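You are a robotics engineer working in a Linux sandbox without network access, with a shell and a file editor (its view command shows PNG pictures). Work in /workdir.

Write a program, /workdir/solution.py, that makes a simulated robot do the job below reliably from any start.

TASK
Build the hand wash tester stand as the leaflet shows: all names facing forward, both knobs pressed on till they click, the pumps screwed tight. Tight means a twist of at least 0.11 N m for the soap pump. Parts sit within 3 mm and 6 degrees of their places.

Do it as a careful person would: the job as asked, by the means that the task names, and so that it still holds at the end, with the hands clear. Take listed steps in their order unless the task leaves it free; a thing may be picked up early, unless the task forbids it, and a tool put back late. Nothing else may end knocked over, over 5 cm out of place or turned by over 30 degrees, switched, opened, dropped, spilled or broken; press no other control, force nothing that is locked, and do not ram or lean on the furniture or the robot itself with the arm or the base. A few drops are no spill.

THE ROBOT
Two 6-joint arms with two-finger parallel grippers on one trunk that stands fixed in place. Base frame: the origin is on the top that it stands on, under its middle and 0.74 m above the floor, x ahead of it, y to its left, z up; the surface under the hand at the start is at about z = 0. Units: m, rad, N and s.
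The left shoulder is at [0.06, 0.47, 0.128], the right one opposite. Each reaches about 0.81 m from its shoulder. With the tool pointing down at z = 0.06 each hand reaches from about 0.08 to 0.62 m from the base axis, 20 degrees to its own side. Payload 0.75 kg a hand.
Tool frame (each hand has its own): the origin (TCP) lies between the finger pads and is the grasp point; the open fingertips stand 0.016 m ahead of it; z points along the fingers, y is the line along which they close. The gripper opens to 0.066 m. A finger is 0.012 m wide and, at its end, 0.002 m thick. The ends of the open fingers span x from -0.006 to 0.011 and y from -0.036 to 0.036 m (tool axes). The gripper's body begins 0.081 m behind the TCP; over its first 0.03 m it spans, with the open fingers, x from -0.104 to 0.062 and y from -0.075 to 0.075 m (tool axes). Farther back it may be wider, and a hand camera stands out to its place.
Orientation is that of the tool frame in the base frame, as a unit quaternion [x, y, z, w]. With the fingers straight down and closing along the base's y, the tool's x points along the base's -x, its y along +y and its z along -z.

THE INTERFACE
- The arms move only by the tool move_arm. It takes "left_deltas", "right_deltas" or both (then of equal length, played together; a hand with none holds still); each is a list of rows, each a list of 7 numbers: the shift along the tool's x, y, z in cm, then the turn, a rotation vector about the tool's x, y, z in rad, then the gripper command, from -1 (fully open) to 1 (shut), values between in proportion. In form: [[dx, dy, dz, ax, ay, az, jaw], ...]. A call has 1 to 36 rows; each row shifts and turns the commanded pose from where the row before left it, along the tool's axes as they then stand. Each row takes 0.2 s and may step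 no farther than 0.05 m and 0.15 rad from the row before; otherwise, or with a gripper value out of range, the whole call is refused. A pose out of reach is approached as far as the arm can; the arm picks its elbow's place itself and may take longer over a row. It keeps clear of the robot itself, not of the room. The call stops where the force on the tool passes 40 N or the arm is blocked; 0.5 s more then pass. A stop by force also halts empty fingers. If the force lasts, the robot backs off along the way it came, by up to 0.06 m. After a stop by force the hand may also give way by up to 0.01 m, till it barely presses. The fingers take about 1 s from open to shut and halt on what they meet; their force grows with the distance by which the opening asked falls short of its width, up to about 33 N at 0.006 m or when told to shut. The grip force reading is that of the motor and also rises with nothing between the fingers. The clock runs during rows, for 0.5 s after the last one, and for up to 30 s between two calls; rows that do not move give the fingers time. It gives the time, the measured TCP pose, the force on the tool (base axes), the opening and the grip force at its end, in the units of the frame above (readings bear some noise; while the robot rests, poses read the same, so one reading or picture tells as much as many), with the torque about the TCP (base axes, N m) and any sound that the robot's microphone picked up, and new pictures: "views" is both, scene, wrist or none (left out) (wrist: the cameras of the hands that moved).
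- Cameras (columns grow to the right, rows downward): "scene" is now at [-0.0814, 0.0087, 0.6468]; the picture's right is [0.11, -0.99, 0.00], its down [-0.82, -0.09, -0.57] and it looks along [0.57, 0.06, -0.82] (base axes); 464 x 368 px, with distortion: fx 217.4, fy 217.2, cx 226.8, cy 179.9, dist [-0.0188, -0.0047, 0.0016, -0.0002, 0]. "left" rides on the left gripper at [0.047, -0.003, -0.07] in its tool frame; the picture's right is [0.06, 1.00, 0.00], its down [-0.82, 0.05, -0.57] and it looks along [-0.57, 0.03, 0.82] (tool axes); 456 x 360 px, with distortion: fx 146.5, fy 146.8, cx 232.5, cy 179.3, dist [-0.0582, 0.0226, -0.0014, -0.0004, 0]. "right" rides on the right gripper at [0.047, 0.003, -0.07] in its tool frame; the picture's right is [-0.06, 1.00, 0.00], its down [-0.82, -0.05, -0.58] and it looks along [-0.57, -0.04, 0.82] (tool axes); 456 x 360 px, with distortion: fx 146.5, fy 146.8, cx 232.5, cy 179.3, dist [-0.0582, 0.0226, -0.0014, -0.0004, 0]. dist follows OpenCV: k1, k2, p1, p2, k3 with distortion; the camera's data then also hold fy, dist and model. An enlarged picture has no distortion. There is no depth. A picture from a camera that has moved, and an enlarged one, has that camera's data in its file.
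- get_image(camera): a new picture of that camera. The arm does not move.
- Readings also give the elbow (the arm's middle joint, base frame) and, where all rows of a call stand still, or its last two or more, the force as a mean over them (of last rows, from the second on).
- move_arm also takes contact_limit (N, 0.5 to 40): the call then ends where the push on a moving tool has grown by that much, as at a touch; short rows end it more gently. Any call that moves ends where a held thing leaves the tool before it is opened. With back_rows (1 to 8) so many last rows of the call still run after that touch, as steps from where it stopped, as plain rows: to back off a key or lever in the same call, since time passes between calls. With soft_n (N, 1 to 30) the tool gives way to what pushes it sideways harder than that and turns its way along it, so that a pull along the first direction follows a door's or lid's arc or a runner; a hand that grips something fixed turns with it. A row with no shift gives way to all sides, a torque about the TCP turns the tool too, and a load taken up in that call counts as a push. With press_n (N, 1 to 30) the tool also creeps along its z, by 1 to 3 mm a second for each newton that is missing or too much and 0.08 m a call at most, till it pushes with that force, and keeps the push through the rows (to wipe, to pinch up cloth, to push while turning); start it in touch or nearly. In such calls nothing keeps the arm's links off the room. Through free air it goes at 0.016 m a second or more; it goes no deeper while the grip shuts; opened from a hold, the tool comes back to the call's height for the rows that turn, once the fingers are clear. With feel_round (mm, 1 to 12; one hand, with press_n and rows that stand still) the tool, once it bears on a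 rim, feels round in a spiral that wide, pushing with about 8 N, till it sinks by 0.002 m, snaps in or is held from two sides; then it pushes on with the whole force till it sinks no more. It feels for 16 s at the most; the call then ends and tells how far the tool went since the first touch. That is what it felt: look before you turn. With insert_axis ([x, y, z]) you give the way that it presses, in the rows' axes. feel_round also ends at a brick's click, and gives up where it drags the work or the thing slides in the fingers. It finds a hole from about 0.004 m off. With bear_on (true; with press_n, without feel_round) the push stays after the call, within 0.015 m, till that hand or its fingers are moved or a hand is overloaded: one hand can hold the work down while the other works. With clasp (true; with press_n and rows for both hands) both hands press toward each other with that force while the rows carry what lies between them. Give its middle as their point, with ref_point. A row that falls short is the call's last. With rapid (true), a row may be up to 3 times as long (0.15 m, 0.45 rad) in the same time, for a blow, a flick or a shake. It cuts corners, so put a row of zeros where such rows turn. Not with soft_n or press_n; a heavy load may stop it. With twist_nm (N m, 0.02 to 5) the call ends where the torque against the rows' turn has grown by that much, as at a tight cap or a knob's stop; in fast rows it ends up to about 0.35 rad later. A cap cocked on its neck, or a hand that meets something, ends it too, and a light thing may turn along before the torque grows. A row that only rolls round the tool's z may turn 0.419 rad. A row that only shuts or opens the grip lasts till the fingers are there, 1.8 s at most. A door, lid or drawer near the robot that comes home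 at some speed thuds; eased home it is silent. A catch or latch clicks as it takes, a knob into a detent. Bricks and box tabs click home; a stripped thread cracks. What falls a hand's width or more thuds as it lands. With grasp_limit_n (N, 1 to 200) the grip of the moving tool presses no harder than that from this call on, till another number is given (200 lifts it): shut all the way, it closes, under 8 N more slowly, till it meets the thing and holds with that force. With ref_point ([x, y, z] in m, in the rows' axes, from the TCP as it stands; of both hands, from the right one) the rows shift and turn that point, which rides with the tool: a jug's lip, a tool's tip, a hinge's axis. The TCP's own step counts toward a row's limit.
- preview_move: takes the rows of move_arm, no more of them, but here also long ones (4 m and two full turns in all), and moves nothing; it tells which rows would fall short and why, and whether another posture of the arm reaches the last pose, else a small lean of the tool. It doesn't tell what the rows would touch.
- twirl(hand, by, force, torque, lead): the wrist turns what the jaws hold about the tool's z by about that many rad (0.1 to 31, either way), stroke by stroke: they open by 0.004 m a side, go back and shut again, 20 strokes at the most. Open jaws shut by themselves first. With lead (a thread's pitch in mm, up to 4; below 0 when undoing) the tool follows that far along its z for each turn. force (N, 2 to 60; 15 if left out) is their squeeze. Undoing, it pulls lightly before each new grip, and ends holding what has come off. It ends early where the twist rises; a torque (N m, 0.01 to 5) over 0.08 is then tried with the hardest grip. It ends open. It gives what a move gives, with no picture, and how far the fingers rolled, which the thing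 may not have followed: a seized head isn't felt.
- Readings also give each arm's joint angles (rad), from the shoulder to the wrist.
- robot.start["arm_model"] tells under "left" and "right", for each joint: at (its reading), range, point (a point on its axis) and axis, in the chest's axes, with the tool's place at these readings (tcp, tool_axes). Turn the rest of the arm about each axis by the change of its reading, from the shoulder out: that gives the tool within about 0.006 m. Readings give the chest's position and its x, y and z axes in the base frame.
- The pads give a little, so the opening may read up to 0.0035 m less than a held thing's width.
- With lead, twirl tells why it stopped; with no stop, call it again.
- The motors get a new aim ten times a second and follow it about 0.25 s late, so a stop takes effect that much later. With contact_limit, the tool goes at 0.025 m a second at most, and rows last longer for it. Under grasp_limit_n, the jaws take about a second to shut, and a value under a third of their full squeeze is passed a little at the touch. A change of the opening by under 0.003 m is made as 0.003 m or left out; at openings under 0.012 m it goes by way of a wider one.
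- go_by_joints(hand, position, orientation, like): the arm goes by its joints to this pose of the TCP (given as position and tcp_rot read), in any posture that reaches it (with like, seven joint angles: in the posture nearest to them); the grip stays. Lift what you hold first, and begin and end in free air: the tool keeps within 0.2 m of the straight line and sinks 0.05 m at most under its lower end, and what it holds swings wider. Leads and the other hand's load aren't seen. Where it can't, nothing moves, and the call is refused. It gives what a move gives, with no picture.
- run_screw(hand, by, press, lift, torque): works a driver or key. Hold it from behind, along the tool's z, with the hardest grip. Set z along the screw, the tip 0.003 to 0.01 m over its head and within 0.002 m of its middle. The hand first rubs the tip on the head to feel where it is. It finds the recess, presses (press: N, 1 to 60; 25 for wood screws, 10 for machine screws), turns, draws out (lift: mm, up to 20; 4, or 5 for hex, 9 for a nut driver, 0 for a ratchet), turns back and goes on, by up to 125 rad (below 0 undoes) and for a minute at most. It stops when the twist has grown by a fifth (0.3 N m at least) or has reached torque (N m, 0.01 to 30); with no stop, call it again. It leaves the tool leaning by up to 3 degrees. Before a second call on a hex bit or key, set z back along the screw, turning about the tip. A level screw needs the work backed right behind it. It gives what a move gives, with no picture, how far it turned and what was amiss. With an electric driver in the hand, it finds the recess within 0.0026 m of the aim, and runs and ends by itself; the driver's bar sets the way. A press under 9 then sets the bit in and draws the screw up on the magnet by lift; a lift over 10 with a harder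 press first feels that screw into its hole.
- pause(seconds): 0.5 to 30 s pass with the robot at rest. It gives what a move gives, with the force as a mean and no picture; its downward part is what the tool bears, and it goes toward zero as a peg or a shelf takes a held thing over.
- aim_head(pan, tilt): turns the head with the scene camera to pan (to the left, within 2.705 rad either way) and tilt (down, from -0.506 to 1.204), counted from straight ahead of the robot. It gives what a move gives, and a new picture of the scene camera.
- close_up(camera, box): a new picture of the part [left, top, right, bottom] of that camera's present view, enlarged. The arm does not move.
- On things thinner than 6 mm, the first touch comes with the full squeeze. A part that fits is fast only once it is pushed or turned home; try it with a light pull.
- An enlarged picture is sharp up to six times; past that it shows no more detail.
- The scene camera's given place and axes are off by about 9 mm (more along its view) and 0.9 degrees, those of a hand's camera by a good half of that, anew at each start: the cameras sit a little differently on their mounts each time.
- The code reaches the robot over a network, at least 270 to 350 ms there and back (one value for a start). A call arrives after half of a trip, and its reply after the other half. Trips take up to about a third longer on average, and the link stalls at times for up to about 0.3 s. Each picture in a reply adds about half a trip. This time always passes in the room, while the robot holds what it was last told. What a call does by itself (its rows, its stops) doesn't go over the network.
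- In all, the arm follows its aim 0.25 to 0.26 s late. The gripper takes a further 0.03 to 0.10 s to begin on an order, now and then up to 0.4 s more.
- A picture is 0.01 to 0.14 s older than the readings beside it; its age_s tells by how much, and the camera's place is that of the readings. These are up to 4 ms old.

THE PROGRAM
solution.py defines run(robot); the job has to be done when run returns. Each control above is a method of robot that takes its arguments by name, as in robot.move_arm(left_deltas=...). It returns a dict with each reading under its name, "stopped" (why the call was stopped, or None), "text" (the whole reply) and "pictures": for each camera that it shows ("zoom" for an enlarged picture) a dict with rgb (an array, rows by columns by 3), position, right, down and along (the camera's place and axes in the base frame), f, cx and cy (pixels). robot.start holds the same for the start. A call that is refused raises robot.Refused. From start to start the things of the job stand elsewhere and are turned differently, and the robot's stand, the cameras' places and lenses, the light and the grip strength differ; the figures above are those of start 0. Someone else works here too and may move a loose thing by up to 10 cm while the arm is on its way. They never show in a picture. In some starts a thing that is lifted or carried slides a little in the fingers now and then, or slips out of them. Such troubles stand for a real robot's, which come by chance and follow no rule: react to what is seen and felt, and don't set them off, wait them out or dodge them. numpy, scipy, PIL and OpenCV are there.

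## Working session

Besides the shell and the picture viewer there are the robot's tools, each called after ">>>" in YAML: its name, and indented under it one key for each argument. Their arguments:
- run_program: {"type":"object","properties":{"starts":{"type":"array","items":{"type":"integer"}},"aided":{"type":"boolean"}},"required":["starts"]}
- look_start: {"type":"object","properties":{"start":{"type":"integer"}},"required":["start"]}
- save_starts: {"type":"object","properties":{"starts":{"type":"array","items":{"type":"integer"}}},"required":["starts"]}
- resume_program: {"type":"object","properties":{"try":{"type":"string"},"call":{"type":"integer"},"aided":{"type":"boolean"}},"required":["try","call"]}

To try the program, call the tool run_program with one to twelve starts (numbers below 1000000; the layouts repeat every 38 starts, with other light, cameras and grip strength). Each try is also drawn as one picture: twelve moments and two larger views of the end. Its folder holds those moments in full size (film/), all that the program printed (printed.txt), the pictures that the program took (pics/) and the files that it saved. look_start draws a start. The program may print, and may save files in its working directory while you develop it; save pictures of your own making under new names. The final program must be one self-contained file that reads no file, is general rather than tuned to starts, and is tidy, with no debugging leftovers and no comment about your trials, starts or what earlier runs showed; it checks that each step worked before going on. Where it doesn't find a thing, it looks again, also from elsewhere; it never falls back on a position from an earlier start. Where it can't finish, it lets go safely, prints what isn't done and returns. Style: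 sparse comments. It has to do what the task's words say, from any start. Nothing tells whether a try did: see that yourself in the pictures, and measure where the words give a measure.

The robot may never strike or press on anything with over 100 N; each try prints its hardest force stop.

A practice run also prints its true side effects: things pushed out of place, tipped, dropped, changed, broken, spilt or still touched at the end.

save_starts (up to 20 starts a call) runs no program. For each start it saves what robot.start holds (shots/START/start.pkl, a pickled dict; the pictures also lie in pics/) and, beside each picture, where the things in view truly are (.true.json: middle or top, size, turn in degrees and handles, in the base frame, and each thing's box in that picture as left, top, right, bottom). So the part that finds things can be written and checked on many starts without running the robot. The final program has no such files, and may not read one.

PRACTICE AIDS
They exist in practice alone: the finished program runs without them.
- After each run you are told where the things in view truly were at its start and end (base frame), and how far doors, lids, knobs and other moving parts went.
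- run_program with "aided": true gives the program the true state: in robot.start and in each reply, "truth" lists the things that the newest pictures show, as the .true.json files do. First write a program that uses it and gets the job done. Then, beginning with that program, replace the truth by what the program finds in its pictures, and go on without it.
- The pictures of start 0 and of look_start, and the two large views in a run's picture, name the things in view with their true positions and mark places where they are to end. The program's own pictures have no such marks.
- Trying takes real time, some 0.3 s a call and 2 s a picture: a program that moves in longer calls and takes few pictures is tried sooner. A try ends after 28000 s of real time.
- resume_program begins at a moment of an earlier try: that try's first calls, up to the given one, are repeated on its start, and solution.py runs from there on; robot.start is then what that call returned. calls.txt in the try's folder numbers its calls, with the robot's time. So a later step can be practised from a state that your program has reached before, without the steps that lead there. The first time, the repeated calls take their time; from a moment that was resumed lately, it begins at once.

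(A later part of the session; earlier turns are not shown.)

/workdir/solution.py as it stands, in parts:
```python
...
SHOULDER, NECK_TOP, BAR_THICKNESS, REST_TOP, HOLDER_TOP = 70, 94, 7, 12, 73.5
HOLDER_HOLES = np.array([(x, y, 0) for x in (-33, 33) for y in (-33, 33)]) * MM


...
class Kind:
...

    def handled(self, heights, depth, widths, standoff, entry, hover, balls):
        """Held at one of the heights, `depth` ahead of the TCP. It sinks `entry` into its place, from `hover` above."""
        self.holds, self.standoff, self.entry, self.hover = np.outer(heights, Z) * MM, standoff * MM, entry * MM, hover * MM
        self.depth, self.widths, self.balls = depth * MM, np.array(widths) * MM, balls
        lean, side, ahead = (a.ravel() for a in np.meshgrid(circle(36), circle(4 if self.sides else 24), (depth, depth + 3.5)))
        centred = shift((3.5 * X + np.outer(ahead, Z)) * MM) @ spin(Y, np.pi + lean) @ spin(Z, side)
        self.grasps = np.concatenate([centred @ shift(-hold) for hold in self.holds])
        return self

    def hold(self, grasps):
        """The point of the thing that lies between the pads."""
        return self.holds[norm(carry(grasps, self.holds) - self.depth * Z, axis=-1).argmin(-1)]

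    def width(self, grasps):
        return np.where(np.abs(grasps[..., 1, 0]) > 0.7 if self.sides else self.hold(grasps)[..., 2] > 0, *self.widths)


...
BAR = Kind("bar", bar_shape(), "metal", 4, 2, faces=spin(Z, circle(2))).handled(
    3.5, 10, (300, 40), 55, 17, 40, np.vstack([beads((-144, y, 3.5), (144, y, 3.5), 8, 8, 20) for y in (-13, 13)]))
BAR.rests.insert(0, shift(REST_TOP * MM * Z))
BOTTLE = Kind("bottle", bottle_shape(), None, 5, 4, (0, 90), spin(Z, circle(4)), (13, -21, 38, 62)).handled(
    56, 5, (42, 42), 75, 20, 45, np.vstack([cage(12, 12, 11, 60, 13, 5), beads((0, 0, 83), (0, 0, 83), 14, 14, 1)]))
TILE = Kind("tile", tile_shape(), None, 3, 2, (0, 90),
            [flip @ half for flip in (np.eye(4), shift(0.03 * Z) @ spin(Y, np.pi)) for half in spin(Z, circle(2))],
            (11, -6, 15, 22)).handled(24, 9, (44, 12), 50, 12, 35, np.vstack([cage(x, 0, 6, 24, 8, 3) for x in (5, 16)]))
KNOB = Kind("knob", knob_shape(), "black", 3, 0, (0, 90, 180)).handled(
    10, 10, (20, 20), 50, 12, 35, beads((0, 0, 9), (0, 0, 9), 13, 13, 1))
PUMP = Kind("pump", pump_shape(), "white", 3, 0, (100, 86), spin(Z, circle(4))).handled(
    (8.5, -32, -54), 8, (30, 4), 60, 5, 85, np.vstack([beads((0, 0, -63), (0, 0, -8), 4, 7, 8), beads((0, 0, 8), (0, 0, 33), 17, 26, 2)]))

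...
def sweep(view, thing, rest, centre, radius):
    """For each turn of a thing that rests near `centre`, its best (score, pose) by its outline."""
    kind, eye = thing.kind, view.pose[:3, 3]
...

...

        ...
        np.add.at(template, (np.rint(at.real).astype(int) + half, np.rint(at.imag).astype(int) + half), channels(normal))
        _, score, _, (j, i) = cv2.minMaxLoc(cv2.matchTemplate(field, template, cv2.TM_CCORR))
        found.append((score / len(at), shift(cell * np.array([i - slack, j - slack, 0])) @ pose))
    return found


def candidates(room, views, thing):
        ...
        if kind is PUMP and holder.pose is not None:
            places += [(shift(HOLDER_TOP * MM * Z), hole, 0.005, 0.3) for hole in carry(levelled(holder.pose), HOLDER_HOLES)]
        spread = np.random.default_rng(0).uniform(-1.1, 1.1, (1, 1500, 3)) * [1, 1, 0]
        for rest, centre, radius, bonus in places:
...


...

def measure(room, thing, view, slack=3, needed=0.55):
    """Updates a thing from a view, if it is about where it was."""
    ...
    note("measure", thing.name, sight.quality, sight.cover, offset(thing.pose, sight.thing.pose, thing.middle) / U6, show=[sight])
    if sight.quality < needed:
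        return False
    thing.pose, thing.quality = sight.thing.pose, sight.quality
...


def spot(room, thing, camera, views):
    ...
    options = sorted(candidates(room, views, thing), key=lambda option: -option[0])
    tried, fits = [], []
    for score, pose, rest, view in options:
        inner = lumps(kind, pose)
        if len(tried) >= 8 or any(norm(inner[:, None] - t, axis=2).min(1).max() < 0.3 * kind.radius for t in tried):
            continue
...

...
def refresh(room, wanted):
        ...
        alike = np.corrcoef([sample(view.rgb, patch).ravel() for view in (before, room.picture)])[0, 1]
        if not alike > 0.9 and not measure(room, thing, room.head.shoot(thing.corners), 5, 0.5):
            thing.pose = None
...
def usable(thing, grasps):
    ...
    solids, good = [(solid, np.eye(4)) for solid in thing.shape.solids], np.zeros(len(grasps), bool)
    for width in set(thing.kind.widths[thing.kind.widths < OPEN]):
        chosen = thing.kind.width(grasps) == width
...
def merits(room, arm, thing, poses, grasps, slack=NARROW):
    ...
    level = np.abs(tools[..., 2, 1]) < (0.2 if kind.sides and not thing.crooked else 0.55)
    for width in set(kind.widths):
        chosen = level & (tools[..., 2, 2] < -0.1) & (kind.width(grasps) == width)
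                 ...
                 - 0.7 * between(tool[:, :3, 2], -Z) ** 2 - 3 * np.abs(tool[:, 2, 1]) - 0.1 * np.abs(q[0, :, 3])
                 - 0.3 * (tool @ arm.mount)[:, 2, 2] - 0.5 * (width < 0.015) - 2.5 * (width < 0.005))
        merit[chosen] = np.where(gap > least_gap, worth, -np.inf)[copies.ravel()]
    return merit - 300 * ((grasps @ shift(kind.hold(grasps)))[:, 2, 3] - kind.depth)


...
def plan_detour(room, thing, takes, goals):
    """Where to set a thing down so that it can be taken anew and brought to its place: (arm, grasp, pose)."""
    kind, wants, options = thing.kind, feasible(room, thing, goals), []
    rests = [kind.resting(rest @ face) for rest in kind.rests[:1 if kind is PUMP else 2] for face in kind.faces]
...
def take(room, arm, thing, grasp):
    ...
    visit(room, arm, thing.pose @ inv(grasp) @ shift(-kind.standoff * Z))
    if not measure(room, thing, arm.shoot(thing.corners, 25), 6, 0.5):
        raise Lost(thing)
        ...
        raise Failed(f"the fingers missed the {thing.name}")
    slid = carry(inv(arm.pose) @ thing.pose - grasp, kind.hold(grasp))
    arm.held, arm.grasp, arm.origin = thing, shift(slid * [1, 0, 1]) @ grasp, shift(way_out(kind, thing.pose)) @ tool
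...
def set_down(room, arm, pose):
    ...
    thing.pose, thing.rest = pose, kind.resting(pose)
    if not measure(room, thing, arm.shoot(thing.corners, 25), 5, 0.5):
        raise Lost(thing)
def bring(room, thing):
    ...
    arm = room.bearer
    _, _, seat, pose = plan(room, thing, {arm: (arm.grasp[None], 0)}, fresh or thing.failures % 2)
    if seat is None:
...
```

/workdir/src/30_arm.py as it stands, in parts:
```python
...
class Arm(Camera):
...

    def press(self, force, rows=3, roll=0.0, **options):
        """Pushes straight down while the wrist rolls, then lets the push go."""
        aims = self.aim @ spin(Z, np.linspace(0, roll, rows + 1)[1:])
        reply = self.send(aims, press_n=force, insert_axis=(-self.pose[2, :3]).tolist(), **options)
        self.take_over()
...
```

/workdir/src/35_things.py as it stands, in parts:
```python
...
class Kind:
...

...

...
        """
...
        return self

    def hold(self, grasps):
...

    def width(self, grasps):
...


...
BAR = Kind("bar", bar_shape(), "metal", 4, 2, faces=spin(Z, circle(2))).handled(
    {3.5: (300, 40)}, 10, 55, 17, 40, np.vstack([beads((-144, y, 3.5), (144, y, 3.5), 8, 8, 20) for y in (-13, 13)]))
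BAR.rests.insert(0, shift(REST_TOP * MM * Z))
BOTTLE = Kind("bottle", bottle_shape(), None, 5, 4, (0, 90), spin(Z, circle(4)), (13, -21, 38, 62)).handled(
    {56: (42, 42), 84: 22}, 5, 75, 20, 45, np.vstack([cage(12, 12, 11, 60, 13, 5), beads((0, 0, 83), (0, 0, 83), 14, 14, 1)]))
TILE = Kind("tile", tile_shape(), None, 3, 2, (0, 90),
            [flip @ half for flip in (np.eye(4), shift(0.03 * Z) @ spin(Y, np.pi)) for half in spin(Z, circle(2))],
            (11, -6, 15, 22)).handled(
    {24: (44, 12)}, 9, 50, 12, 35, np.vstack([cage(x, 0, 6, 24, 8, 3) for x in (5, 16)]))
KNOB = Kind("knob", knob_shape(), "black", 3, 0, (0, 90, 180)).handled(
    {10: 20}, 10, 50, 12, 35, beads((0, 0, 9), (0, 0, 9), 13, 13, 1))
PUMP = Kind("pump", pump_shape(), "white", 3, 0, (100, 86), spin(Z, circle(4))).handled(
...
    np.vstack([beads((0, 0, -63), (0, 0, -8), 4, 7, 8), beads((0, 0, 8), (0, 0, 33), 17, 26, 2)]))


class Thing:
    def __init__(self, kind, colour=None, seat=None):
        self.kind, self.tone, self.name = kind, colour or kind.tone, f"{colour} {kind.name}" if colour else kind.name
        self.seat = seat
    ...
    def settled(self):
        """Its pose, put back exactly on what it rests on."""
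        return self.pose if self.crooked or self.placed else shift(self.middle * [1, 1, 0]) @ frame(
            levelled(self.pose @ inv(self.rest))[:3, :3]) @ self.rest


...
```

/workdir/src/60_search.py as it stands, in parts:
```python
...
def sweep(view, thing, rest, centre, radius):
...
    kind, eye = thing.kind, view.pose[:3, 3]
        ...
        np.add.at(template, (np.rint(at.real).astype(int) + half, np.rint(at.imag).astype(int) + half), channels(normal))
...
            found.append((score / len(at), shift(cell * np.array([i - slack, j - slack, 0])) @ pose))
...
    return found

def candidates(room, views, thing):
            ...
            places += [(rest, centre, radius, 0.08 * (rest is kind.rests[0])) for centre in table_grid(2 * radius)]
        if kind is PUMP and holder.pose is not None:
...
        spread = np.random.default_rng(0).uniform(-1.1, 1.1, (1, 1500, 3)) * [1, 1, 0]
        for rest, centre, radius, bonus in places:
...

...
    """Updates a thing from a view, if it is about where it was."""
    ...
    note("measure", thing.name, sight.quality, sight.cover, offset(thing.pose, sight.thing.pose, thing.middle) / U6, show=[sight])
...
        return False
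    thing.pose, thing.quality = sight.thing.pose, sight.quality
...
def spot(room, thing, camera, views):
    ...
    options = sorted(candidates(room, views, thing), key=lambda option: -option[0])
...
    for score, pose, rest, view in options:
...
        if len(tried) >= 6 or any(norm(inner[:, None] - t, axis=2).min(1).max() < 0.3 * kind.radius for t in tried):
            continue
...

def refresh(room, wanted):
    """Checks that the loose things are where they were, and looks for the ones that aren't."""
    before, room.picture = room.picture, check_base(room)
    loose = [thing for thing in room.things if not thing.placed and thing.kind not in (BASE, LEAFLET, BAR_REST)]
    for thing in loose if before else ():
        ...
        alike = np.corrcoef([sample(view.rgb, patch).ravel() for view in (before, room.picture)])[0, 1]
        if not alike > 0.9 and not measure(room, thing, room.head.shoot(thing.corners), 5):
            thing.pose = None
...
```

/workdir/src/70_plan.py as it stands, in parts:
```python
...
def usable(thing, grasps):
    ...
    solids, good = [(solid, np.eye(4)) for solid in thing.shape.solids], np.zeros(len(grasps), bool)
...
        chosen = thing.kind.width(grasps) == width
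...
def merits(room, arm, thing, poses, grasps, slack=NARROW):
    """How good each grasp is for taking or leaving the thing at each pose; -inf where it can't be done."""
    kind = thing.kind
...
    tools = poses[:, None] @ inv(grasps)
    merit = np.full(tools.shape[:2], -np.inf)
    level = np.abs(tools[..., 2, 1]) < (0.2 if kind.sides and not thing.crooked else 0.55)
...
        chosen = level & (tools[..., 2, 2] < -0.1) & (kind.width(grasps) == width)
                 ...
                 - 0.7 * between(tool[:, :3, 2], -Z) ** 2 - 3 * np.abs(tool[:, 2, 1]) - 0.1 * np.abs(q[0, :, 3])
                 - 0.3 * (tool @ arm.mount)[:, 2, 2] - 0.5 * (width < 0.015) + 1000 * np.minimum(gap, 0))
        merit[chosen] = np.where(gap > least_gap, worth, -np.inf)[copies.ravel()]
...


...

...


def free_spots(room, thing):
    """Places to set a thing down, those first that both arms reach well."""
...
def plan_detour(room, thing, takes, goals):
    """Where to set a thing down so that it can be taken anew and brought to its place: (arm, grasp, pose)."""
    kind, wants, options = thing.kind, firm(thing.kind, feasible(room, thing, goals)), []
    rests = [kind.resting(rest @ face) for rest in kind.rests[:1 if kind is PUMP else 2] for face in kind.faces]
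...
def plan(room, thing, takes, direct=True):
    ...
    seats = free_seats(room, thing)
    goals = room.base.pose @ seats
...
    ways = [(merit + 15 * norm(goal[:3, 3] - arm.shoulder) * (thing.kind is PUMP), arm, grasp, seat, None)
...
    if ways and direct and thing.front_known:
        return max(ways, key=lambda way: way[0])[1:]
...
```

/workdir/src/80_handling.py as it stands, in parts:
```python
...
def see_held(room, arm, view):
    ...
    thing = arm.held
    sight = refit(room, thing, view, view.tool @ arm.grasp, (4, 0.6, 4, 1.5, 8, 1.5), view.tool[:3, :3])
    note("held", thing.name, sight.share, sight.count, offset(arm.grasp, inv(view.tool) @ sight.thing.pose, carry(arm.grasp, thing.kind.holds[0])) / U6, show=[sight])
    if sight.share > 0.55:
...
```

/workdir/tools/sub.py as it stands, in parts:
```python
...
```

View /workdir/view/a.png

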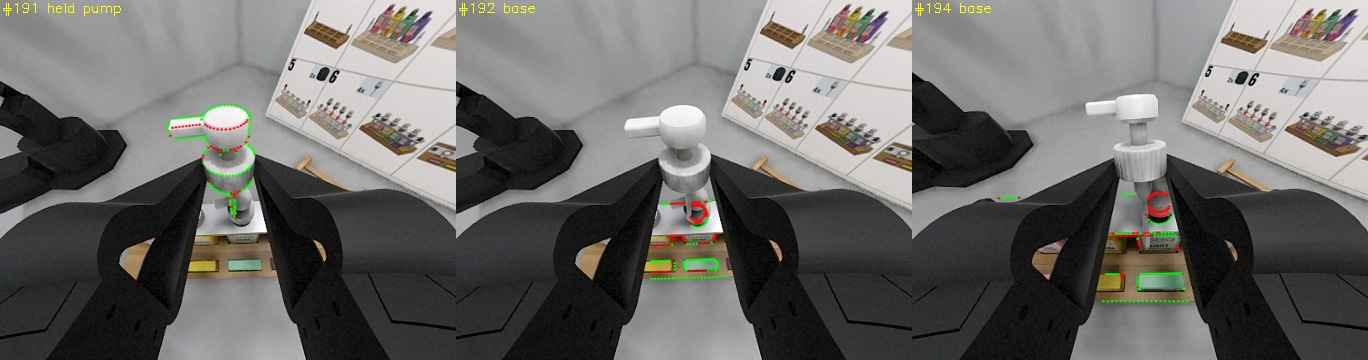

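```bash
cd /workdir
cat > /tmp/e.py <<'E'
exec(open('/workdir/tools/sub.py').read())
# ---- holds table
sub('35','''    def handled(self, heights, depth, widths, standoff, entry, hover, balls):
        """Held at one of the heights, `depth` ahead of the TCP. It sinks `entry` into its place, from `hover` above."""
        self.holds, self.standoff, self.entry, self.hover = np.outer(heights, Z) * MM, standoff * MM, entry * MM, hover * MM
        self.depth, self.widths, self.balls = depth * MM, np.array(widths) * MM, balls
        lean, side, ahead = (a.ravel() for a in np.meshgrid(circle(36), circle(4 if self.sides else 24), (depth, depth + 3.5)))
        centred = shift((3.5 * X + np.outer(ahead, Z)) * MM) @ spin(Y, np.pi + lean) @ spin(Z, side)
        self.grasps = np.concatenate([centred @ shift(-hold) for hold in self.holds])
        return self

    def hold(self, grasps):
        """The point of the thing that lies between the pads."""
        return self.holds[norm(carry(grasps, self.holds) - self.depth * Z, axis=-1).argmin(-1)]

    def width(self, grasps):
        return np.where(np.abs(grasps[..., 1, 0]) > 0.7 if self.sides else self.hold(grasps)[..., 2] > 0, *self.widths)
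''','''    def handled(self, holds, depth, standoff, entry, hover, balls):
        """It sinks `entry` into its place, from `hover` above, and is held `depth` ahead of the TCP.

        holds: for each height its diameter, or its widths along x and y. Only the first serves to put it in place.
        """
        self.depth, self.standoff, self.entry, self.hover = np.array([depth, standoff, entry, hover]) * MM
        self.holds, self.balls = np.outer(list(holds), Z) * MM, balls
        self.widths, grasps = np.array([np.ones(2) * width * MM for width in holds.values()]), []
        for hold, width in zip(self.holds, holds.values()):
            lean, side, ahead = map(np.ravel, np.meshgrid(circle(36), circle(4 if np.ndim(width) else 24), (depth, depth + 3.5)))
            grasps.append(shift((3.5 * X + np.outer(ahead, Z)) * MM) @ spin(Y, np.pi + lean) @ spin(Z, side) @ shift(-hold))
        self.grasps = np.concatenate(grasps)
        return self

    def hold(self, grasps):
        """Which of the holds lies between the pads."""
        return norm(carry(grasps, self.holds) - self.depth * Z, axis=-1).argmin(-1)

    def width(self, grasps):
        return self.widths[self.hold(grasps), 1 * (np.abs(grasps[..., 1, 0]) < 0.7)]
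''')
sub('35','3.5, 10, (300, 40), 55,','{3.5: (300, 40)}, 10, 55,')
sub('35','56, 5, (42, 42), 75,','{56: (42, 42), 84: 22}, 5, 75,')
sub('35','''(11, -6, 15, 22)).handled(24, 9, (44, 12), 50,''','''(11, -6, 15, 22)).handled(
    {24: (44, 12)}, 9, 50,''')
sub('35','10, 10, (20, 20), 50,','{10: 20}, 10, 50,')
sub('35','(8.5, -32, -54), 8, (30, 4), 60, 5, 85, np','{8.5: 30, -32: 4, -54: 4}, 8, 60, 5, 85,\n    np')
# ---- planner
sub('70','''    for width in set(thing.kind.widths[thing.kind.widths < OPEN]):''','''    for width in np.unique(thing.kind.widths[thing.kind.widths < OPEN]):''')
sub('70','''    kind = thing.kind
    least_gap, least_leeway = (0.001, 0.06) if len(grasps) > 1 else (-0.001, 0.01)  # a chosen grasp gets some grace
''','''    kind = thing.kind
    grace = (len(grasps) == 1) + min(thing.failures / 4, 0.75)  # for a grasp that is chosen already, or hard to find
    least_gap, least_leeway = 0.001 - 0.002 * grace, 0.06 - 0.05 * min(grace, 1.2)
''')
sub('70','for width in set(kind.widths):','for width in np.unique(kind.widths):')
sub('70',' - 0.5 * (width < 0.015) - 2.5 * (width < 0.005))',' - 0.5 * (width < 0.015) + 1000 * np.minimum(gap, 0))')
sub('70','''    return merit - 300 * ((grasps @ shift(kind.hold(grasps)))[:, 2, 3] - kind.depth)
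''','''    hold = kind.hold(grasps)
    return merit - 300 * ((grasps @ shift(kind.holds[hold]))[:, 2, 3] - kind.depth) - 2.5 * (hold > 0)
''')
sub('70','''def free_spots(room''','''def firm(kind, ways):
    """Only the grasps that serve to put a thing in its place."""
    return {arm: [column[kind.hold(way[0]) == 0] for column in way] for arm, way in ways.items()}


def free_spots(room''')
sub('70','thing.kind, feasible(room, thing, goals), []','thing.kind, firm(thing.kind, feasible(room, thing, goals)), []')
sub('70','''    goals = room.base.pose @ seats
    ways = [(merit + 15 * norm(goal[:3, 3] - arm.shoulder) * (thing.kind is PUMP), arm, grasp, seat, None)
            for (merit, arm, grasp), goal, seat in zip(best_carry(room, thing, takes, goals), goals, seats) if arm]
''','''    goals = room.base.pose @ seats
    carries = best_carry(room, thing, firm(thing.kind, takes), goals)
    ways = [(merit + 15 * norm(goal[:3, 3] - arm.shoulder) * (thing.kind is PUMP), arm, grasp, seat, None)
            for (merit, arm, grasp), goal, seat in zip(carries, goals, seats) if arm]
''')
sub('80','{arm: (arm.grasp[None], 0)}','{arm: (arm.grasp[None], np.zeros(1))}')
sub('80','kind.hold(grasp))','kind.holds[kind.hold(grasp)])')
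# ---- search
sub('60','"""For each turn of a thing that rests near `centre`, its best (score, pose) by its outline."""','"""For each turn of a thing that rests near `centre`, its best few (score, pose) by its outline."""')
sub('60','''        _, score, _, (j, i) = cv2.minMaxLoc(cv2.matchTemplate(field, template, cv2.TM_CCORR))
        found.append((score / len(at), shift(cell * np.array([i - slack, j - slack, 0])) @ pose))
''','''        scores = cv2.matchTemplate(field, template, cv2.TM_CCORR)
        for _ in range(1 if kind.sides else 2 if sides else 6):
            _, score, _, (j, i) = cv2.minMaxLoc(scores)
            found.append((score / len(at), shift(cell * np.array([i - slack, j - slack, 0])) @ pose))
            cv2.circle(scores, (j, i), 10, -np.inf, -1)
''')
sub('60','''            places += [(shift(HOLDER_TOP * MM * Z), hole, 0.005, 0.3) for hole in carry(levelled(holder.pose), HOLDER_HOLES)]
''','''            places += [(shift(HOLDER_TOP * MM * Z), carry(levelled(holder.pose), (x, y, 0)), 0.025, 0.3)
                       for x, y in itertools.product((-0.052, 0, 0.052), repeat=2)]
''')
sub('10','HOLDER_HOLES = np.array([(x, y, 0) for x in (-33, 33) for y in (-33, 33)]) * MM\n','')
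sub('60','''    tried, fits = [], []
    for score, pose, rest, view in options:
        inner = lumps(kind, pose)
        if len(tried) >= 8 or''','''    attitudes, fits = {}, []
    for score, pose, rest, view in options:
        inner, tried = lumps(kind, pose), attitudes.setdefault(round(rest[2, 2]), [])
        if len(tried) >= 6 or''')
sub('60','''    if sight.quality < needed:
        return False''','''    if sight.quality < {"white": 0.5, "black": 0.75}.get(thing.tone, 0.55):
        return False''')
sub('60','def measure(room, thing, view, slack=3, needed=0.55):','def measure(room, thing, view, slack):')
sub('60','room.head.shoot(thing.corners), 5, 0.5)','room.head.shoot(thing.corners), 5)')
sub('80','25), 6, 0.5)','25), 6)'); sub('80','25), 5, 0.5)','25), 5)')
E
python /tmp/e.py; grep -h "measure knob 0\.[0-9]" runs/02[36]_*/debug.txt -H | cut -c1-120; cat > /tmp/s.py <<'E'
exec(open('/workdir/tools/cp.py').read())
import re
def first_cp(run): return sorted(int(re.findall(r'cp_(\d+)',f)[0]) for f in glob.glob('/workdir/runs/%s/cp_*'%run))[0]
for st in map(int,sys.argv[1:]):
    run='026_start%d'%st; room=room_at(run,first_cp(run)); t0=time.time()
    zs=sorted(os.path.basename(f)[:-4] for f in glob.glob('/workdir/runs/%s/pics/*_zoom.png'%run))
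    zs=[z for z in zs if int(z[:3])>30][:6]; vs=[room.head.locate(pic(run,z)) for z in zs]
    room.head.shoot=lambda points=None,margin=0: max(vs,key=lambda v:v.inside(v.project(points)).sum())
    note=lambda *a,show=None: None
    print(st)
    for K in (PUMP,KNOB):
        room.things.append(Thing(K))
        for t in room.all(K): t.pose=None
        for t in room.all(K): spot(room,t,room.head,vs)
        print('  ',[None if t.pose is None else ((t.middle*1000).round().astype(int).tolist(),round(between(t.pose[:3,2],Z)/DEG),round(float(t.quality),2)) for t in room.all(K)],round(time.time()-t0))
        d=json.load(open('/workdir/shots/%d/pics/000_scene.true.json'%st)); d=d if isinstance(d,list) else d['things']
        print('    true',[(x['centre'],x.get('tilt')) for x in d if x['name'].endswith(K.name) and x['centre'][1]>-.46])
E
(python /tmp/s.py 0 3 16 6 > /tmp/o1 2>&1 & python /tmp/s.py 19 2 7 11 > /tmp/o2 2>&1; wait); cat /tmp/o1 /tmp/o2
```

```text
runs/023_start0/debug.txt:[302 868s]#136 measure knob 0.0 1.0 [ 0.    0.    0.17 -0.02  0.    0.  ]
runs/023_start7/debug.txt:[286 766s]#132 measure knob 0.857 1.0 [ 0.53 -0.01 -0.84 -0.1   0.02  0.  ]
runs/026_start11/debug.txt:[318 860s]#144 measure knob 0.98 1.0 [ 0.41  0.66 -0.33 -0.03 -0.05 -0.  ]
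runs/026_start16/debug.txt:[333 866s]#152 measure knob 0.984 1.0 [-3.24  0.83 -1.95 -0.    0.05 -0.  ]
runs/026_start3/debug.txt:[68 122s]#24 measure knob 0.769 1.0 [-0.04  0.1  -0.01  0.01  0.01  0.87]
runs/026_start3/debug.txt:[342 833s]#153 measure knob 0.914 1.0 [ 1.23 -0.9  -0.92 -0.01 -0.01 11.42]
runs/026_start3/debug.txt:[350 853s]#155 measure knob 0.521 1.0 [ 0.21  0.65  1.11  0.   -0.   -6.1 ]
runs/026_start3/debug.txt:[396 954s]#164 measure knob 0.005 0.767 [-7.84  4.47 -1.24  0.79 -0.55 -0.  ]
runs/026_start3/debug.txt:[403 954s]#165 measure knob 0.433 1.0 [ 0.49  0.16  0.05 -0.01 -0.01 -0.  ]
runs/026_start3/debug.txt:[404 954s]#166 measure knob 0.456 1.0 [-0.25  0.06  0.1  -0.    0.    2.58]
runs/026_start3/debug.txt:[410 972s]#167 measure knob 0.596 1.0 [-1.36  1.83  0.25  0.01 -0.06  0.  ]
runs/026_start3/debug.txt:[412 978s]#168 measure knob 0.592 1.0 [-0.64 -2.61  0.04  0.03  0.08  0.  ]
runs/026_start3/debug.txt:[414 982s]#169 measure knob 0.571 1.0 [ 0.24 -0.79 -0.52 -0.04 -0.    0.  ]
runs/026_start3/debug.txt:[475 1100s]#180 measure knob 0.388 0.783 [  9.44 -17.16   0.46   1.16   0.68   0.  ]
runs/026_start3/debug.txt:[488 1110s]#182 measure knob 0.778 0.579 [ 0.68 -0.02 -0.12 -0.   -0.   -2.55]
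runs/026_start3/debug.txt:[490 1120s]#183 measure knob 0.0 1.0 [-0.    0.   -0.18 -0.   -0.    0.  ]
runs/026_start3/debug.txt:[503 1131s]#185 measure knob 0.778 0.566 [ 0.68 -0.03 -0.12 -0.   -0.   -2.63]
runs/026_start3/debug.txt:[505 1141s]#186 measure knob 0.0 1.0 [ 0.    0.   -0.18 -0.   -0.    0.  ]
runs/026_start3/debug.txt:[518 1151s]#188 measure knob 0.778 0.566 [ 0.68 -0.02 -0.11 -0.   -0.   -2.56]
runs/026_start3/debug.txt:[520 1162s]#189 measure knob 0.0 1.0 [ 0.    0.   -0.19 -0.   -0.    0.  ]
runs/026_start3/debug.txt:[533 1172s]#191 measure knob 0.778 0.579 [ 0.69 -0.01 -0.11 -0.01 -0.   -2.47]
runs/026_start3/debug.txt:[535 1183s]#192 measure knob 0.0 1.0 [-0.   -0.   -0.19 -0.   -0.    0.  ]
runs/026_start7/debug.txt:[362 923s]#163 measure knob 0.857 1.0 [ 0.74  0.41 -0.86 -0.08  0.03 -0.  ]
0
   [([313, -214, 21], 102, 0.86), ([353, -300, 61], 1, 0.8), ([197, -250, 20], 102, 0.74), ([576, -315, 20], 100, 0.65), None] 45
    true [([0.575, -0.312, 0.019], 100), ([0.305, -0.21, 0.019], 100), ([0.196, -0.242, 0.019], 100), ([0.349, -0.301, 0.062], 0)]
   [([300, -383, 9], 0, 1.0), ([415, -397, 9], 0, 1.0), None] 50
    true [([0.415, -0.392, 0.009], 0), ([0.298, -0.38, 0.009], 0)]
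3
   [([459, -366, 20], 100, 0.82), ([204, -19, 20], 99, 0.82), ([266, -368, 20], 102, 0.75), ([194, -297, 20], 101, 0.75), None] 44
    true [([0.258, -0.365, 0.019], 100), ([0.193, -0.302, 0.019], 100), ([0.195, -0.024, 0.019], 100), ([0.455, -0.365, 0.019], 100)]
   [([280, -175, 9], 0, 1.0), ([226, -167, 9], 0, 1.0), None] 49
    true [([0.275, -0.178, 0.009], 0), ([0.221, -0.171, 0.009], 0)]
16
   [([333, -197, 61], 8, 0.82), ([198, -331, 21], 108, 0.77), ([118, -44, 20], 102, 0.75), ([521, -280, 19], 101, 0.69), None] 44
    true [([0.116, -0.037, 0.019], 100), ([0.19, -0.326, 0.019], 100), ([0.335, -0.199, 0.061], 8), ([0.523, -0.279, 0.019], 100)]
   [([166, -203, 9], 0, 1.0), ([275, -301, 9], 0, 1.0), None] 49
    true [([0.161, -0.2, 0.009], 0), ([0.271, -0.299, 0.009], 0)]
6
   [([208, -271, 20], 97, 0.77), ([212, 35, 20], 100, 0.75), ([312, -290, 20], 101, 0.75), ([436, -203, 20], 100, 0.56), None] 44
    true [([0.224, 0.037, 0.019], 100), ([0.466, -0.254, 0.019], 100), ([0.215, -0.272, 0.019], 100), ([0.321, -0.29, 0.019], 100)]
   [([480, -411, 9], 0, 1.0), ([140, -26, 9], 0, 1.0), None] 49
    true [([0.483, -0.413, 0.009], 0), ([0.145, -0.024, 0.009], 0)]
19
   [([321, -212, 61], 4, 0.88), ([186, -217, 20], 102, 0.7), ([197, -344, 20], 99, 0.69), ([529, -273, 21], 101, 0.65), None] 45
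    true [([0.182, -0.22, 0.019], 100), ([0.314, -0.205, 0.061], 4), ([0.189, -0.337, 0.019], 100), ([0.52, -0.272, 0.019], 100)]
   [([214, -58, 9], 0, 1.0), ([418, -304, 9], 0, 1.0), None] 49
    true [([0.209, -0.056, 0.009], 0), ([0.414, -0.301, 0.009], 0)]
2
   [([137, -287, 20], 100, 0.91), ([270, -246, 20], 102, 0.76), ([135, -106, 20], 101, 0.81), None, None] 44
    true [([0.453, -0.197, 0.019], 100), ([0.132, -0.102, 0.019], 100), ([0.273, -0.25, 0.019], 100), ([0.133, -0.283, 0.019], 100)]
   [([219, -169, 9], 0, 1.0), ([339, -369, 9], 0, 1.0), None] 48
    true [([0.22, -0.168, 0.009], 0), ([0.339, -0.368, 0.009], 0)]
7
   [([280, -425, 20], 102, 0.84), ([139, -253, 20], 101, 0.81), ([467, -374, 20], 101, 0.8), ([316, -189, 14], 91, 0.79), None] 44
    true [([0.278, -0.421, 0.019], 100), ([0.317, -0.195, 0.014], 90), ([0.145, -0.254, 0.019], 100), ([0.464, -0.371, 0.019], 100)]
   [([616, -247, 9], 0, 1.0), ([152, -85, 9], 0, 1.0), None] 49
    true [([0.617, -0.249, 0.009], 0), ([0.153, -0.086, 0.009], 0)]
11
   [([197, -274, 21], 105, 0.83), ([278, -317, 21], 108, 0.79), ([122, -29, 20], 102, 0.79), None, None] 45
    true [([0.486, -0.239, 0.019], 100), ([0.276, -0.311, 0.019], 100), ([0.12, -0.022, 0.019], 100), ([0.194, -0.269, 0.019], 100)]
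   [([223, 117, 9], 0, 1.0), ([452, -366, 9], 0, 1.0), None] 50
    true [([0.224, 0.119, 0.009], 0), ([0.456, -0.362, 0.009], 0)]
```

```bash
cd /workdir
cat > /tmp/h.py <<'E'
exec(open('/workdir/tools/ds.py').read())
import collections
R=collections.defaultdict(list)
for run,n in entries('base','02[36]'):
    f='/workdir/runs/%s/fits/%03d.pkl'%(run,n)
    if n<140 or not os.path.exists(f): continue
    b=logged(run,n,BASE.shape)
    if b.view.tool is not None or not b.truth: continue
    if sum('bottle' in t['name'] and abs(t['centre'][2]-.055)<.002 for t in b.truth)<4: continue
    for col,x in zip(COLOURS,POCKET_X):
        ring=carry(b.thing.pose@seat(x,ROW_Y,POCKET_FLOOR+NECK_TOP),.008*spin(Z,circle(12))[:,:3,0])
        v=sample(b.view.tone(col),b.view.project(ring)[None]).mean()
        tb=[t for t in b.truth if 'bottle' in t['name'] and col in t['name']][0]
        occ=any('pump' in t['name'] and norm(np.array(t['centre'][:2])-tb['centre'][:2])<.015 and t['centre'][2]>.07 for t in b.truth)
        R[col,occ].append(v)
for k,v in sorted(R.items()): print(k,show(v))
E
python /tmp/h.py
```

```text
('green', False) 39 40 41 43 49 58 64 86 98 n=136
('green', True) 0 0 0 0 0 0 0 0 0 n=68
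('pink', False) 48 49 51 53 60 75 81 91 94 n=111
('pink', True) 0 0 0 0 0 0 0 0 0 n=93
('purple', False) 33 40 43 46 50 62 70 87 91 n=156
('purple', True) 0 0 0 0 0 0 0 0 0 n=48
('yellow', False) 13 17 29 33 38 46 55 77 88 n=92
('yellow', True) 0 0 0 0 0 0 0 0 0 n=112
```

```bash
cd /workdir; cat > /tmp/e.py <<'E'
exec(open('/workdir/tools/sub.py').read())
sub('30','''    def press(self, force, rows=3, roll=0.0, **options):
        """Pushes straight down while the wrist rolls, then lets the push go."""
        aims = self.aim @ spin(Z, np.linspace(0, roll, rows + 1)[1:])
        reply = self.send(aims, press_n=force,''','''    def press(self, force, angles=(0, 0, 0), axis=Z, **options):
        """Pushes straight down while the tool turns through the angles, then lets the push go."""
        reply = self.send(self.aim @ spin(axis, angles), press_n=force,''')
sub('60','''        if kind is PUMP and holder.pose is not None:
''','''        if thing.failures and kind in PARTS:  # it may have dropped on the stand
            stand = [shift((x, 0, BASE_TOP * MM)) @ rest for rest in kind.rests for x in (-0.1, 0, 0.1)]
            for poses, radius in ((stand, 0.06), (free_seats(room, thing)[::24] if kind is not PUMP else [], 0.003)):
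                places += [(shift(-pose[:3, 3] * [1, 1, 0]) @ pose, levelled(room.base.pose @ pose)[:3, 3], radius, 0) for pose in poses]
        if kind is PUMP and holder.pose is not None:
''')
sub('35','''

class Thing:''','''PARTS = (BOTTLE, TILE, BAR, KNOB, PUMP)


class Thing:''')
sub('35','''        return self.pose if self.crooked or self.placed else shift(self.middle * [1, 1, 0]) @ frame(
            levelled(self.pose @ inv(self.rest))[:3, :3]) @ self.rest
''','''        turned = frame(levelled(self.pose @ inv(self.rest))[:3, :3]) @ self.rest
        return self.pose if self.crooked or self.placed else shift((self.middle - carry(turned, self.kind.middle)) * [1, 1, 0]) @ turned
''')
sub('90','for kind in (BOTTLE, TILE, BAR, KNOB, PUMP):','for kind in PARTS:')
sub('90','thing.kind in (BOTTLE, TILE, BAR, KNOB, PUMP)','thing.kind in PARTS')
sub('60','''def refresh(room, wanted):''','''def count_pumps(room):
    """A neck that shows its colour bears no pump; any other does."""
    for bottle in room.all(BOTTLE):
        rim = carry(bottle.pose, (NECK_TOP * Z + 8 * spin(Z, circle(12))[:, :3, 0]) * MM)
        bare = sample(room.picture.tone(bottle.tone), room.picture.project(rim)[None]).mean() > 0.06
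        booked = [pump for pump in room.all(PUMP) if pump.placed and norm((pump.seat - bottle.seat)[:2, 3]) < 0.01]
        missing = sorted((pump for pump in room.all(PUMP) if pump.pose is None), key=lambda pump: pump.sought)
        for pump in (booked if bare else [] if booked else missing[:1]):
            pump.seat = shift((*bottle.seat[:2, 3], THREAD_TOP * MM))
            pump.pose, pump.placed = None if bare else room.base.pose @ pump.seat, not bare
            pump.crooked, pump.done, pump.wound = True, False, 0
            note("neck", bottle.name, bare)


def refresh(room, wanted):''')
sub('60','''    loose = [thing for thing in room.things if not thing.placed and''','''    if wanted.kind is PUMP:
        count_pumps(room)
    loose = [thing for thing in room.things if not thing.placed and''')
redef('80','refit','''
def refit(room, thing, view, pose, spreads, axes=np.eye(3)):
    """Fits a thing that most likely is at `pose`. The farther off a fit lies, the better it has to be."""
    kind, pivot = thing.kind, carry(pose, thing.kind.holds[0])
    still, *loose = (Sight(view, kind.shape, thing.tone, Guess(pose, spread, pivot, axes), screens=room.screens(thing))
                     for spread in (np.minimum(spreads[0], (1, 1, 1, 0.3, 0.3, 0.3)), *spreads))
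    fit([still], (1.5, 1, 0.8))
    for sight, tries in zip(loose, (1,) if still.share > 0.8 else (16,) if still.share > 0.42 else (16, 150)):
        moved = fit_from_many(sight, tries)
        change = offset(pose, moved.thing.pose, pivot) / np.repeat([0.004, 8 * DEG], 3)
        margin = 0.45 if kind is KNOB else min(0.12 + 0.04 * change @ change, 0.3)
        if moved.share > max(still.share + margin, 0.6 if kind is PUMP else 0.72) and moved.count > 12:
            return moved
    return still
''')
sub('80','view.tool @ arm.grasp, (4, 0.6, 4, 1.5, 8, 1.5), view','view.tool @ arm.grasp, [(4, 0.6, 4, 1.5, 8, 1.5), (7, 0.6, 7, 1.5, 22, 1.5)], view')
sub('80','''    if sight.share > 0.55:
''','''    thing.quality = sight.share
    if sight.share > 0.55:
''')
sub('80','thing.pose, (2, 2, 4, 5, 5, 3))','thing.pose, [(2, 2, 4, 5, 5, 3)])')
sub('80','''    if sight.share > 0.7 and (norm(error[:3]) > 0.004 or norm(error[3:]) > 7 * DEG):
''','''    if sight.count < 0.5 * (sight.outline.sum() - 15):
        raise Lost(thing)
    if norm(error[:3]) > 0.004 or norm(error[3:]) > 7 * DEG:
''')
redef('80','insert','''
def feel_in(arm, place, start, width):
    """Lowers the held thing from just over its place and feels it in. True if it gets there."""
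    kind, home = arm.held.kind, place @ inv(arm.grasp)

    def miss():
        return offset(home, arm.pose, place[:3, 3])

    inward = 0.001 * unit((arm.shoulder - home[:3, 3]) * [1, 1, 0])  # a push sends the soft arm outward
    arm.glide(*[shift(inward + (kind.entry + h) * Z) @ home for h in (0.007, -0.006)], start=start, step=0.003)
    note("before", miss() / U6)
    on_rim = miss()[2] > kind.entry - 0.004
    if on_rim:
        arm.press(10, feel_round=width)
    if not on_rim or kind.sides and miss()[2] > 0.003:
        arm.press(10, 2 * DEG * bool(kind.sides) * np.sin(np.arange(1, 13) * np.pi / 3), arm.pose[2, :3])
    note("felt", miss() / U6, arm.opening * 1000)
    check_hold(arm)
    return miss()[2] < (0.003 if kind is PUMP else 0.0055) and norm(miss()[:2]) < 0.0075


def insert(room, arm, seat):
    """Lines the held thing up over its seat by the hand's camera and puts it in."""
    thing, kind, clicks = arm.held, arm.held.kind, room.link.clicks

    def tool_at(height):
        return room.base.pose @ seat @ shift(height * Z) @ inv(arm.grasp)

    def look():
        """Returns how far beside its seat the thing points."""
        look_at_stand(room, arm)
        if thing.quality < 0.38 or np.any(np.abs(offset(planned, tool_at(0), planned[:3, 3])) > np.repeat([0.01, 6 * DEG], 3)):
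            raise Failed(f"the {thing.name} has slid in the fingers")
        return norm(offset(tool_at(0), arm.pose, carry(room.base.pose @ seat, kind.shape.corners[:, 2].min() * Z))[:2])

    def go_to(*heights):
        arm.glide(*map(tool_at, heights), step=0.006, dwell=2)
        arm.learn(tool_at(heights[-1]))

    planned = tool_at(0)
    visit(room, arm, tool_at(kind.hover))
    for attempt in range(3):
        for _ in range(4):
            if look() < 0.0035 or kind is not PUMP:  # a pump's tube enters from up here
                break
            go_to(kind.hover + 0.008, kind.hover)
        top = tool_at(kind.entry + 0.012)
        go_to(0.95 * kind.hover, kind.entry + 0.012)
        if look() < 0.009 and (arm.pose - top)[2, 3] < 0.011 and feel_in(arm, room.base.pose @ seat, top, 6 + attempt):
            thing.done = kind is KNOB and push_till_click(arm, clicks)
            thing.seat, thing.placed = seat, True
            let_go(arm, kind.standoff)
            room.put_base(room.base.pose)
            return check_seat(room, arm, thing) if kind.sides else None
        arm.glide(shift(0.6 * kind.entry * Z) @ arm.pose, tool_at(kind.hover), step=0.006)
    raise Failed(f"the {thing.name} won't go in")
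''')
E
python /tmp/e.py; cat > /tmp/h.py <<'E'
exec(open('/workdir/tools/ds.py').read())
room=Room(Dummy); t0=time.time()
K={'bottle':BOTTLE,'tile':TILE,'bar':BAR,'knob':KNOB,'pump':PUMP}; R={}
for run,n in list(entries('held','026'))[int(sys.argv[1])::2]:
    s=logged(run,n,PUMP.shape); kind=K[s.a[1].split()[-1]]
    if s.a[2]>.8 and np.abs(s.a[4]).max()<1.5: continue
    t=Thing(kind,s.tone_name if kind.tone is None else None); room.screens=lambda *a: s.screens
    r=refit(room,t,s.view,s.thing.start,[(4, 0.6, 4, 1.5, 8, 1.5), (7, 0.6, 7, 1.5, 22, 1.5)],s.view.tool[:3,:3])
    d=offset(inv(s.view.tool)@s.thing.start,inv(s.view.tool)@r.thing.pose,carry(inv(s.view.tool),s.thing.pivot))/U6
    if np.abs(d).max()>3 or r.share<.42 or np.abs(s.a[4]).max()>3: print(run[9:],n,s.a[1],'%.2f'%s.a[2],s.a[4][[0,2,4]].round(),'-> %.2f'%r.share,d[[0,2,4]].round())
E
(python /tmp/h.py 0 > /tmp/o1 2>&1 & python /tmp/h.py 1 > /tmp/o2 2>&1; wait); cat /tmp/o1 /tmp/o2 | sort -k1,1n -k2,2n
```

```text
0 191 pump 0.85 [ 1. -1. -5.] -> 0.61 [ 1. -1. -6.]
0 193 pump 0.18 [-0. -0. -0.] -> 0.68 [  5.  -1. -27.]
0 195 pump 0.15 [ 0.  0. -0.] -> 0.63 [  5.  -1. -27.]
0 197 pump 0.20 [-0.  0.  0.] -> 0.08 [ 0.  0. -0.]
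0 199 pump 0.27 [-1. -0.  0.] -> 0.19 [-1. -0.  0.]
0 201 pump 0.31 [ 0.  0. -0.] -> 0.09 [1. 0. 0.]
0 204 pump 0.28 [0. 0. 0.] -> 0.61 [ 2. -2. 20.]
0 206 pump 0.24 [0. 0. 0.] -> 0.61 [ 4. -1. 26.]
0 208 pump 0.24 [0. 0. 0.] -> 0.19 [ 0. -0.  0.]
0 210 pump 0.26 [-0. -0.  0.] -> 0.61 [ 4. -1. 27.]
0 212 pump 0.22 [ 0.  0. -0.] -> 0.18 [ 0. -0.  0.]
0 214 pump 0.31 [-0. -0. -0.] -> 0.27 [-0. -0. -0.]
0 257 pump 0.73 [ 0.  0. -3.] -> 0.45 [ 1. -0. -0.]
0 318 pump 0.06 [-0. -0.  0.] -> 0.00 [-0. -0.  0.]
0 319 pump 0.06 [-0. -0.  0.] -> 0.00 [-0. -0.  0.]
2 47 yellow bottle 0.98 [0. 5. 0.] -> 0.98 [0. 5. 0.]
2 58 pink bottle 0.96 [ 1.  4. -1.] -> 0.96 [ 1.  4. -1.]
2 59 pink bottle 0.70 [ 1.  6. -2.] -> 0.27 [ 1.  1. -0.]
2 103 green tile 0.68 [ -1.   1. -19.] -> 0.45 [0. 0. 0.]
2 106 green tile 1.00 [ 2. -2. 17.] -> 1.00 [ 2. -2. 17.]
2 172 pump 0.64 [-0.  0.  0.] -> 0.42 [-0.  0.  0.]
2 190 pump 0.32 [1. 0. 0.] -> 0.78 [-2.  8. 21.]
2 191 pump 0.29 [0. 0. 0.] -> 0.80 [-3.  8. 21.]
2 193 pump 0.25 [ 0.  0. -0.] -> 0.62 [-2.  5. 45.]
3 88 purple tile 1.00 [-0. -0. -5.] -> 1.00 [-0. -0. -5.]
3 170 knob 0.37 [-0. -0. -0.] -> 0.85 [-4.  3. 40.]
3 171 knob 0.34 [-0. -0. -0.] -> 0.88 [-4.  2. 40.]
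3 173 knob 0.32 [-0. -0.  0.] -> 0.85 [-4.  3. 39.]
6 95 green tile 0.65 [ -1.   1. -12.] -> 0.48 [ 0.  0. -0.]
6 137 bar 0.94 [ 0. -1. -9.] -> 0.94 [ 0. -1. -9.]
7 146 bar 0.89 [-0. -1. -5.] -> 0.86 [-0. -1. -5.]
7 149 bar 0.94 [0. 7. 0.] -> 0.92 [0. 7. 0.]
7 219 pump 0.67 [-1.  6. -2.] -> 0.68 [-1.  5. -0.]
7 245 pump 0.80 [ 4.  1. 10.] -> 0.57 [-0. -1. -0.]
7 246 pump 0.82 [-3. -3. -8.] -> 0.67 [-1. -0. -0.]
11 152 knob 1.00 [-2.  3. -2.] -> 1.00 [-2.  3. -1.]
11 214 pump 0.71 [2. 1. 4.] -> 0.66 [ 4. -1.  8.]
16 137 bar 0.75 [-0. -1. -4.] -> 0.44 [ 0.  1. -0.]
16 160 pump 0.71 [1. 1. 4.] -> 0.27 [-1. -1.  0.]
```

```bash
cd /workdir
cat > /tmp/h2.py <<'E'
exec(open('/workdir/tools/ds.py').read())
ims=[]
def overlay(si,txt):
    im=(np.clip(si.view.rgb/2,0,1)**0.7*255).astype(np.uint8)
    for p,g in zip(si.pixels(si.points),si.good): cv2.circle(im,tuple(int(x) for x in p*16),9,(0,255,0) if g else (255,0,0),-1,cv2.LINE_AA,4)
    im=cv2.resize(im[0:250,130:350],None,fx=1.4,fy=1.4); cv2.putText(im,txt,(2,12),0,.45,(255,255,0)); return im
for st,n in [(0,191),(0,257),(2,172),(7,245),(7,246),(16,160),(11,214),(7,198)]:
    run='026_start%d'%st; s=logged(run,n,PUMP.shape); g=s.thing; gr=s.view.grain; out=[]
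    for k in (0,.4,.6,1):
        s.view.grain=gr*k
        r=fit_from_many(Sight(s.view,PUMP.shape,'white',Guess(g.pose,(4,.6,4,1.5,8,1.5),g.pivot,s.view.tool[:3,:3]),screens=s.screens),1)
        r0=fit_from_many(Sight(s.view,PUMP.shape,'white',Guess(g.start,(1,.6,1,.3,.3,.3),g.pivot,s.view.tool[:3,:3]),screens=s.screens),1)
        out.append('%.2f/%.2f'%(r.share,r0.share))
    print(st,n,'%.2f'%s.a[2],'grain %.4f'%gr,out); ims.append(overlay(r,'%s %d'%(st,n)))
cv2.imwrite('/workdir/view/a.png',np.vstack([np.hstack(ims[:4]),np.hstack(ims[4:])])[...,::-1])
E
python /tmp/h2.py
```

```text
0 191 0.85 grain 0.0061 ['0.57/0.39', '0.57/0.39', '0.57/0.39', '0.55/0.39']
0 257 0.73 grain 0.0071 ['0.53/0.46', '0.52/0.46', '0.53/0.46', '0.52/0.46']
2 172 0.64 grain 0.0068 ['0.46/0.46', '0.47/0.47', '0.46/0.47', '0.42/0.42']
7 245 0.80 grain 0.0037 ['0.80/0.59', '0.80/0.59', '0.80/0.59', '0.78/0.57']
7 246 0.82 grain 0.0036 ['0.83/0.64', '0.83/0.64', '0.83/0.64', '0.83/0.64']
16 160 0.71 grain 0.0072 ['0.54/0.24', '0.54/0.24', '0.55/0.24', '0.55/0.25']
11 214 0.71 grain 0.0049 ['0.74/0.26', '0.74/0.26', '0.74/0.26', '0.74/0.23']
7 198 0.45 grain 0.0045 ['0.49/0.48', '0.49/0.48', '0.49/0.48', '0.48/0.47']
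```

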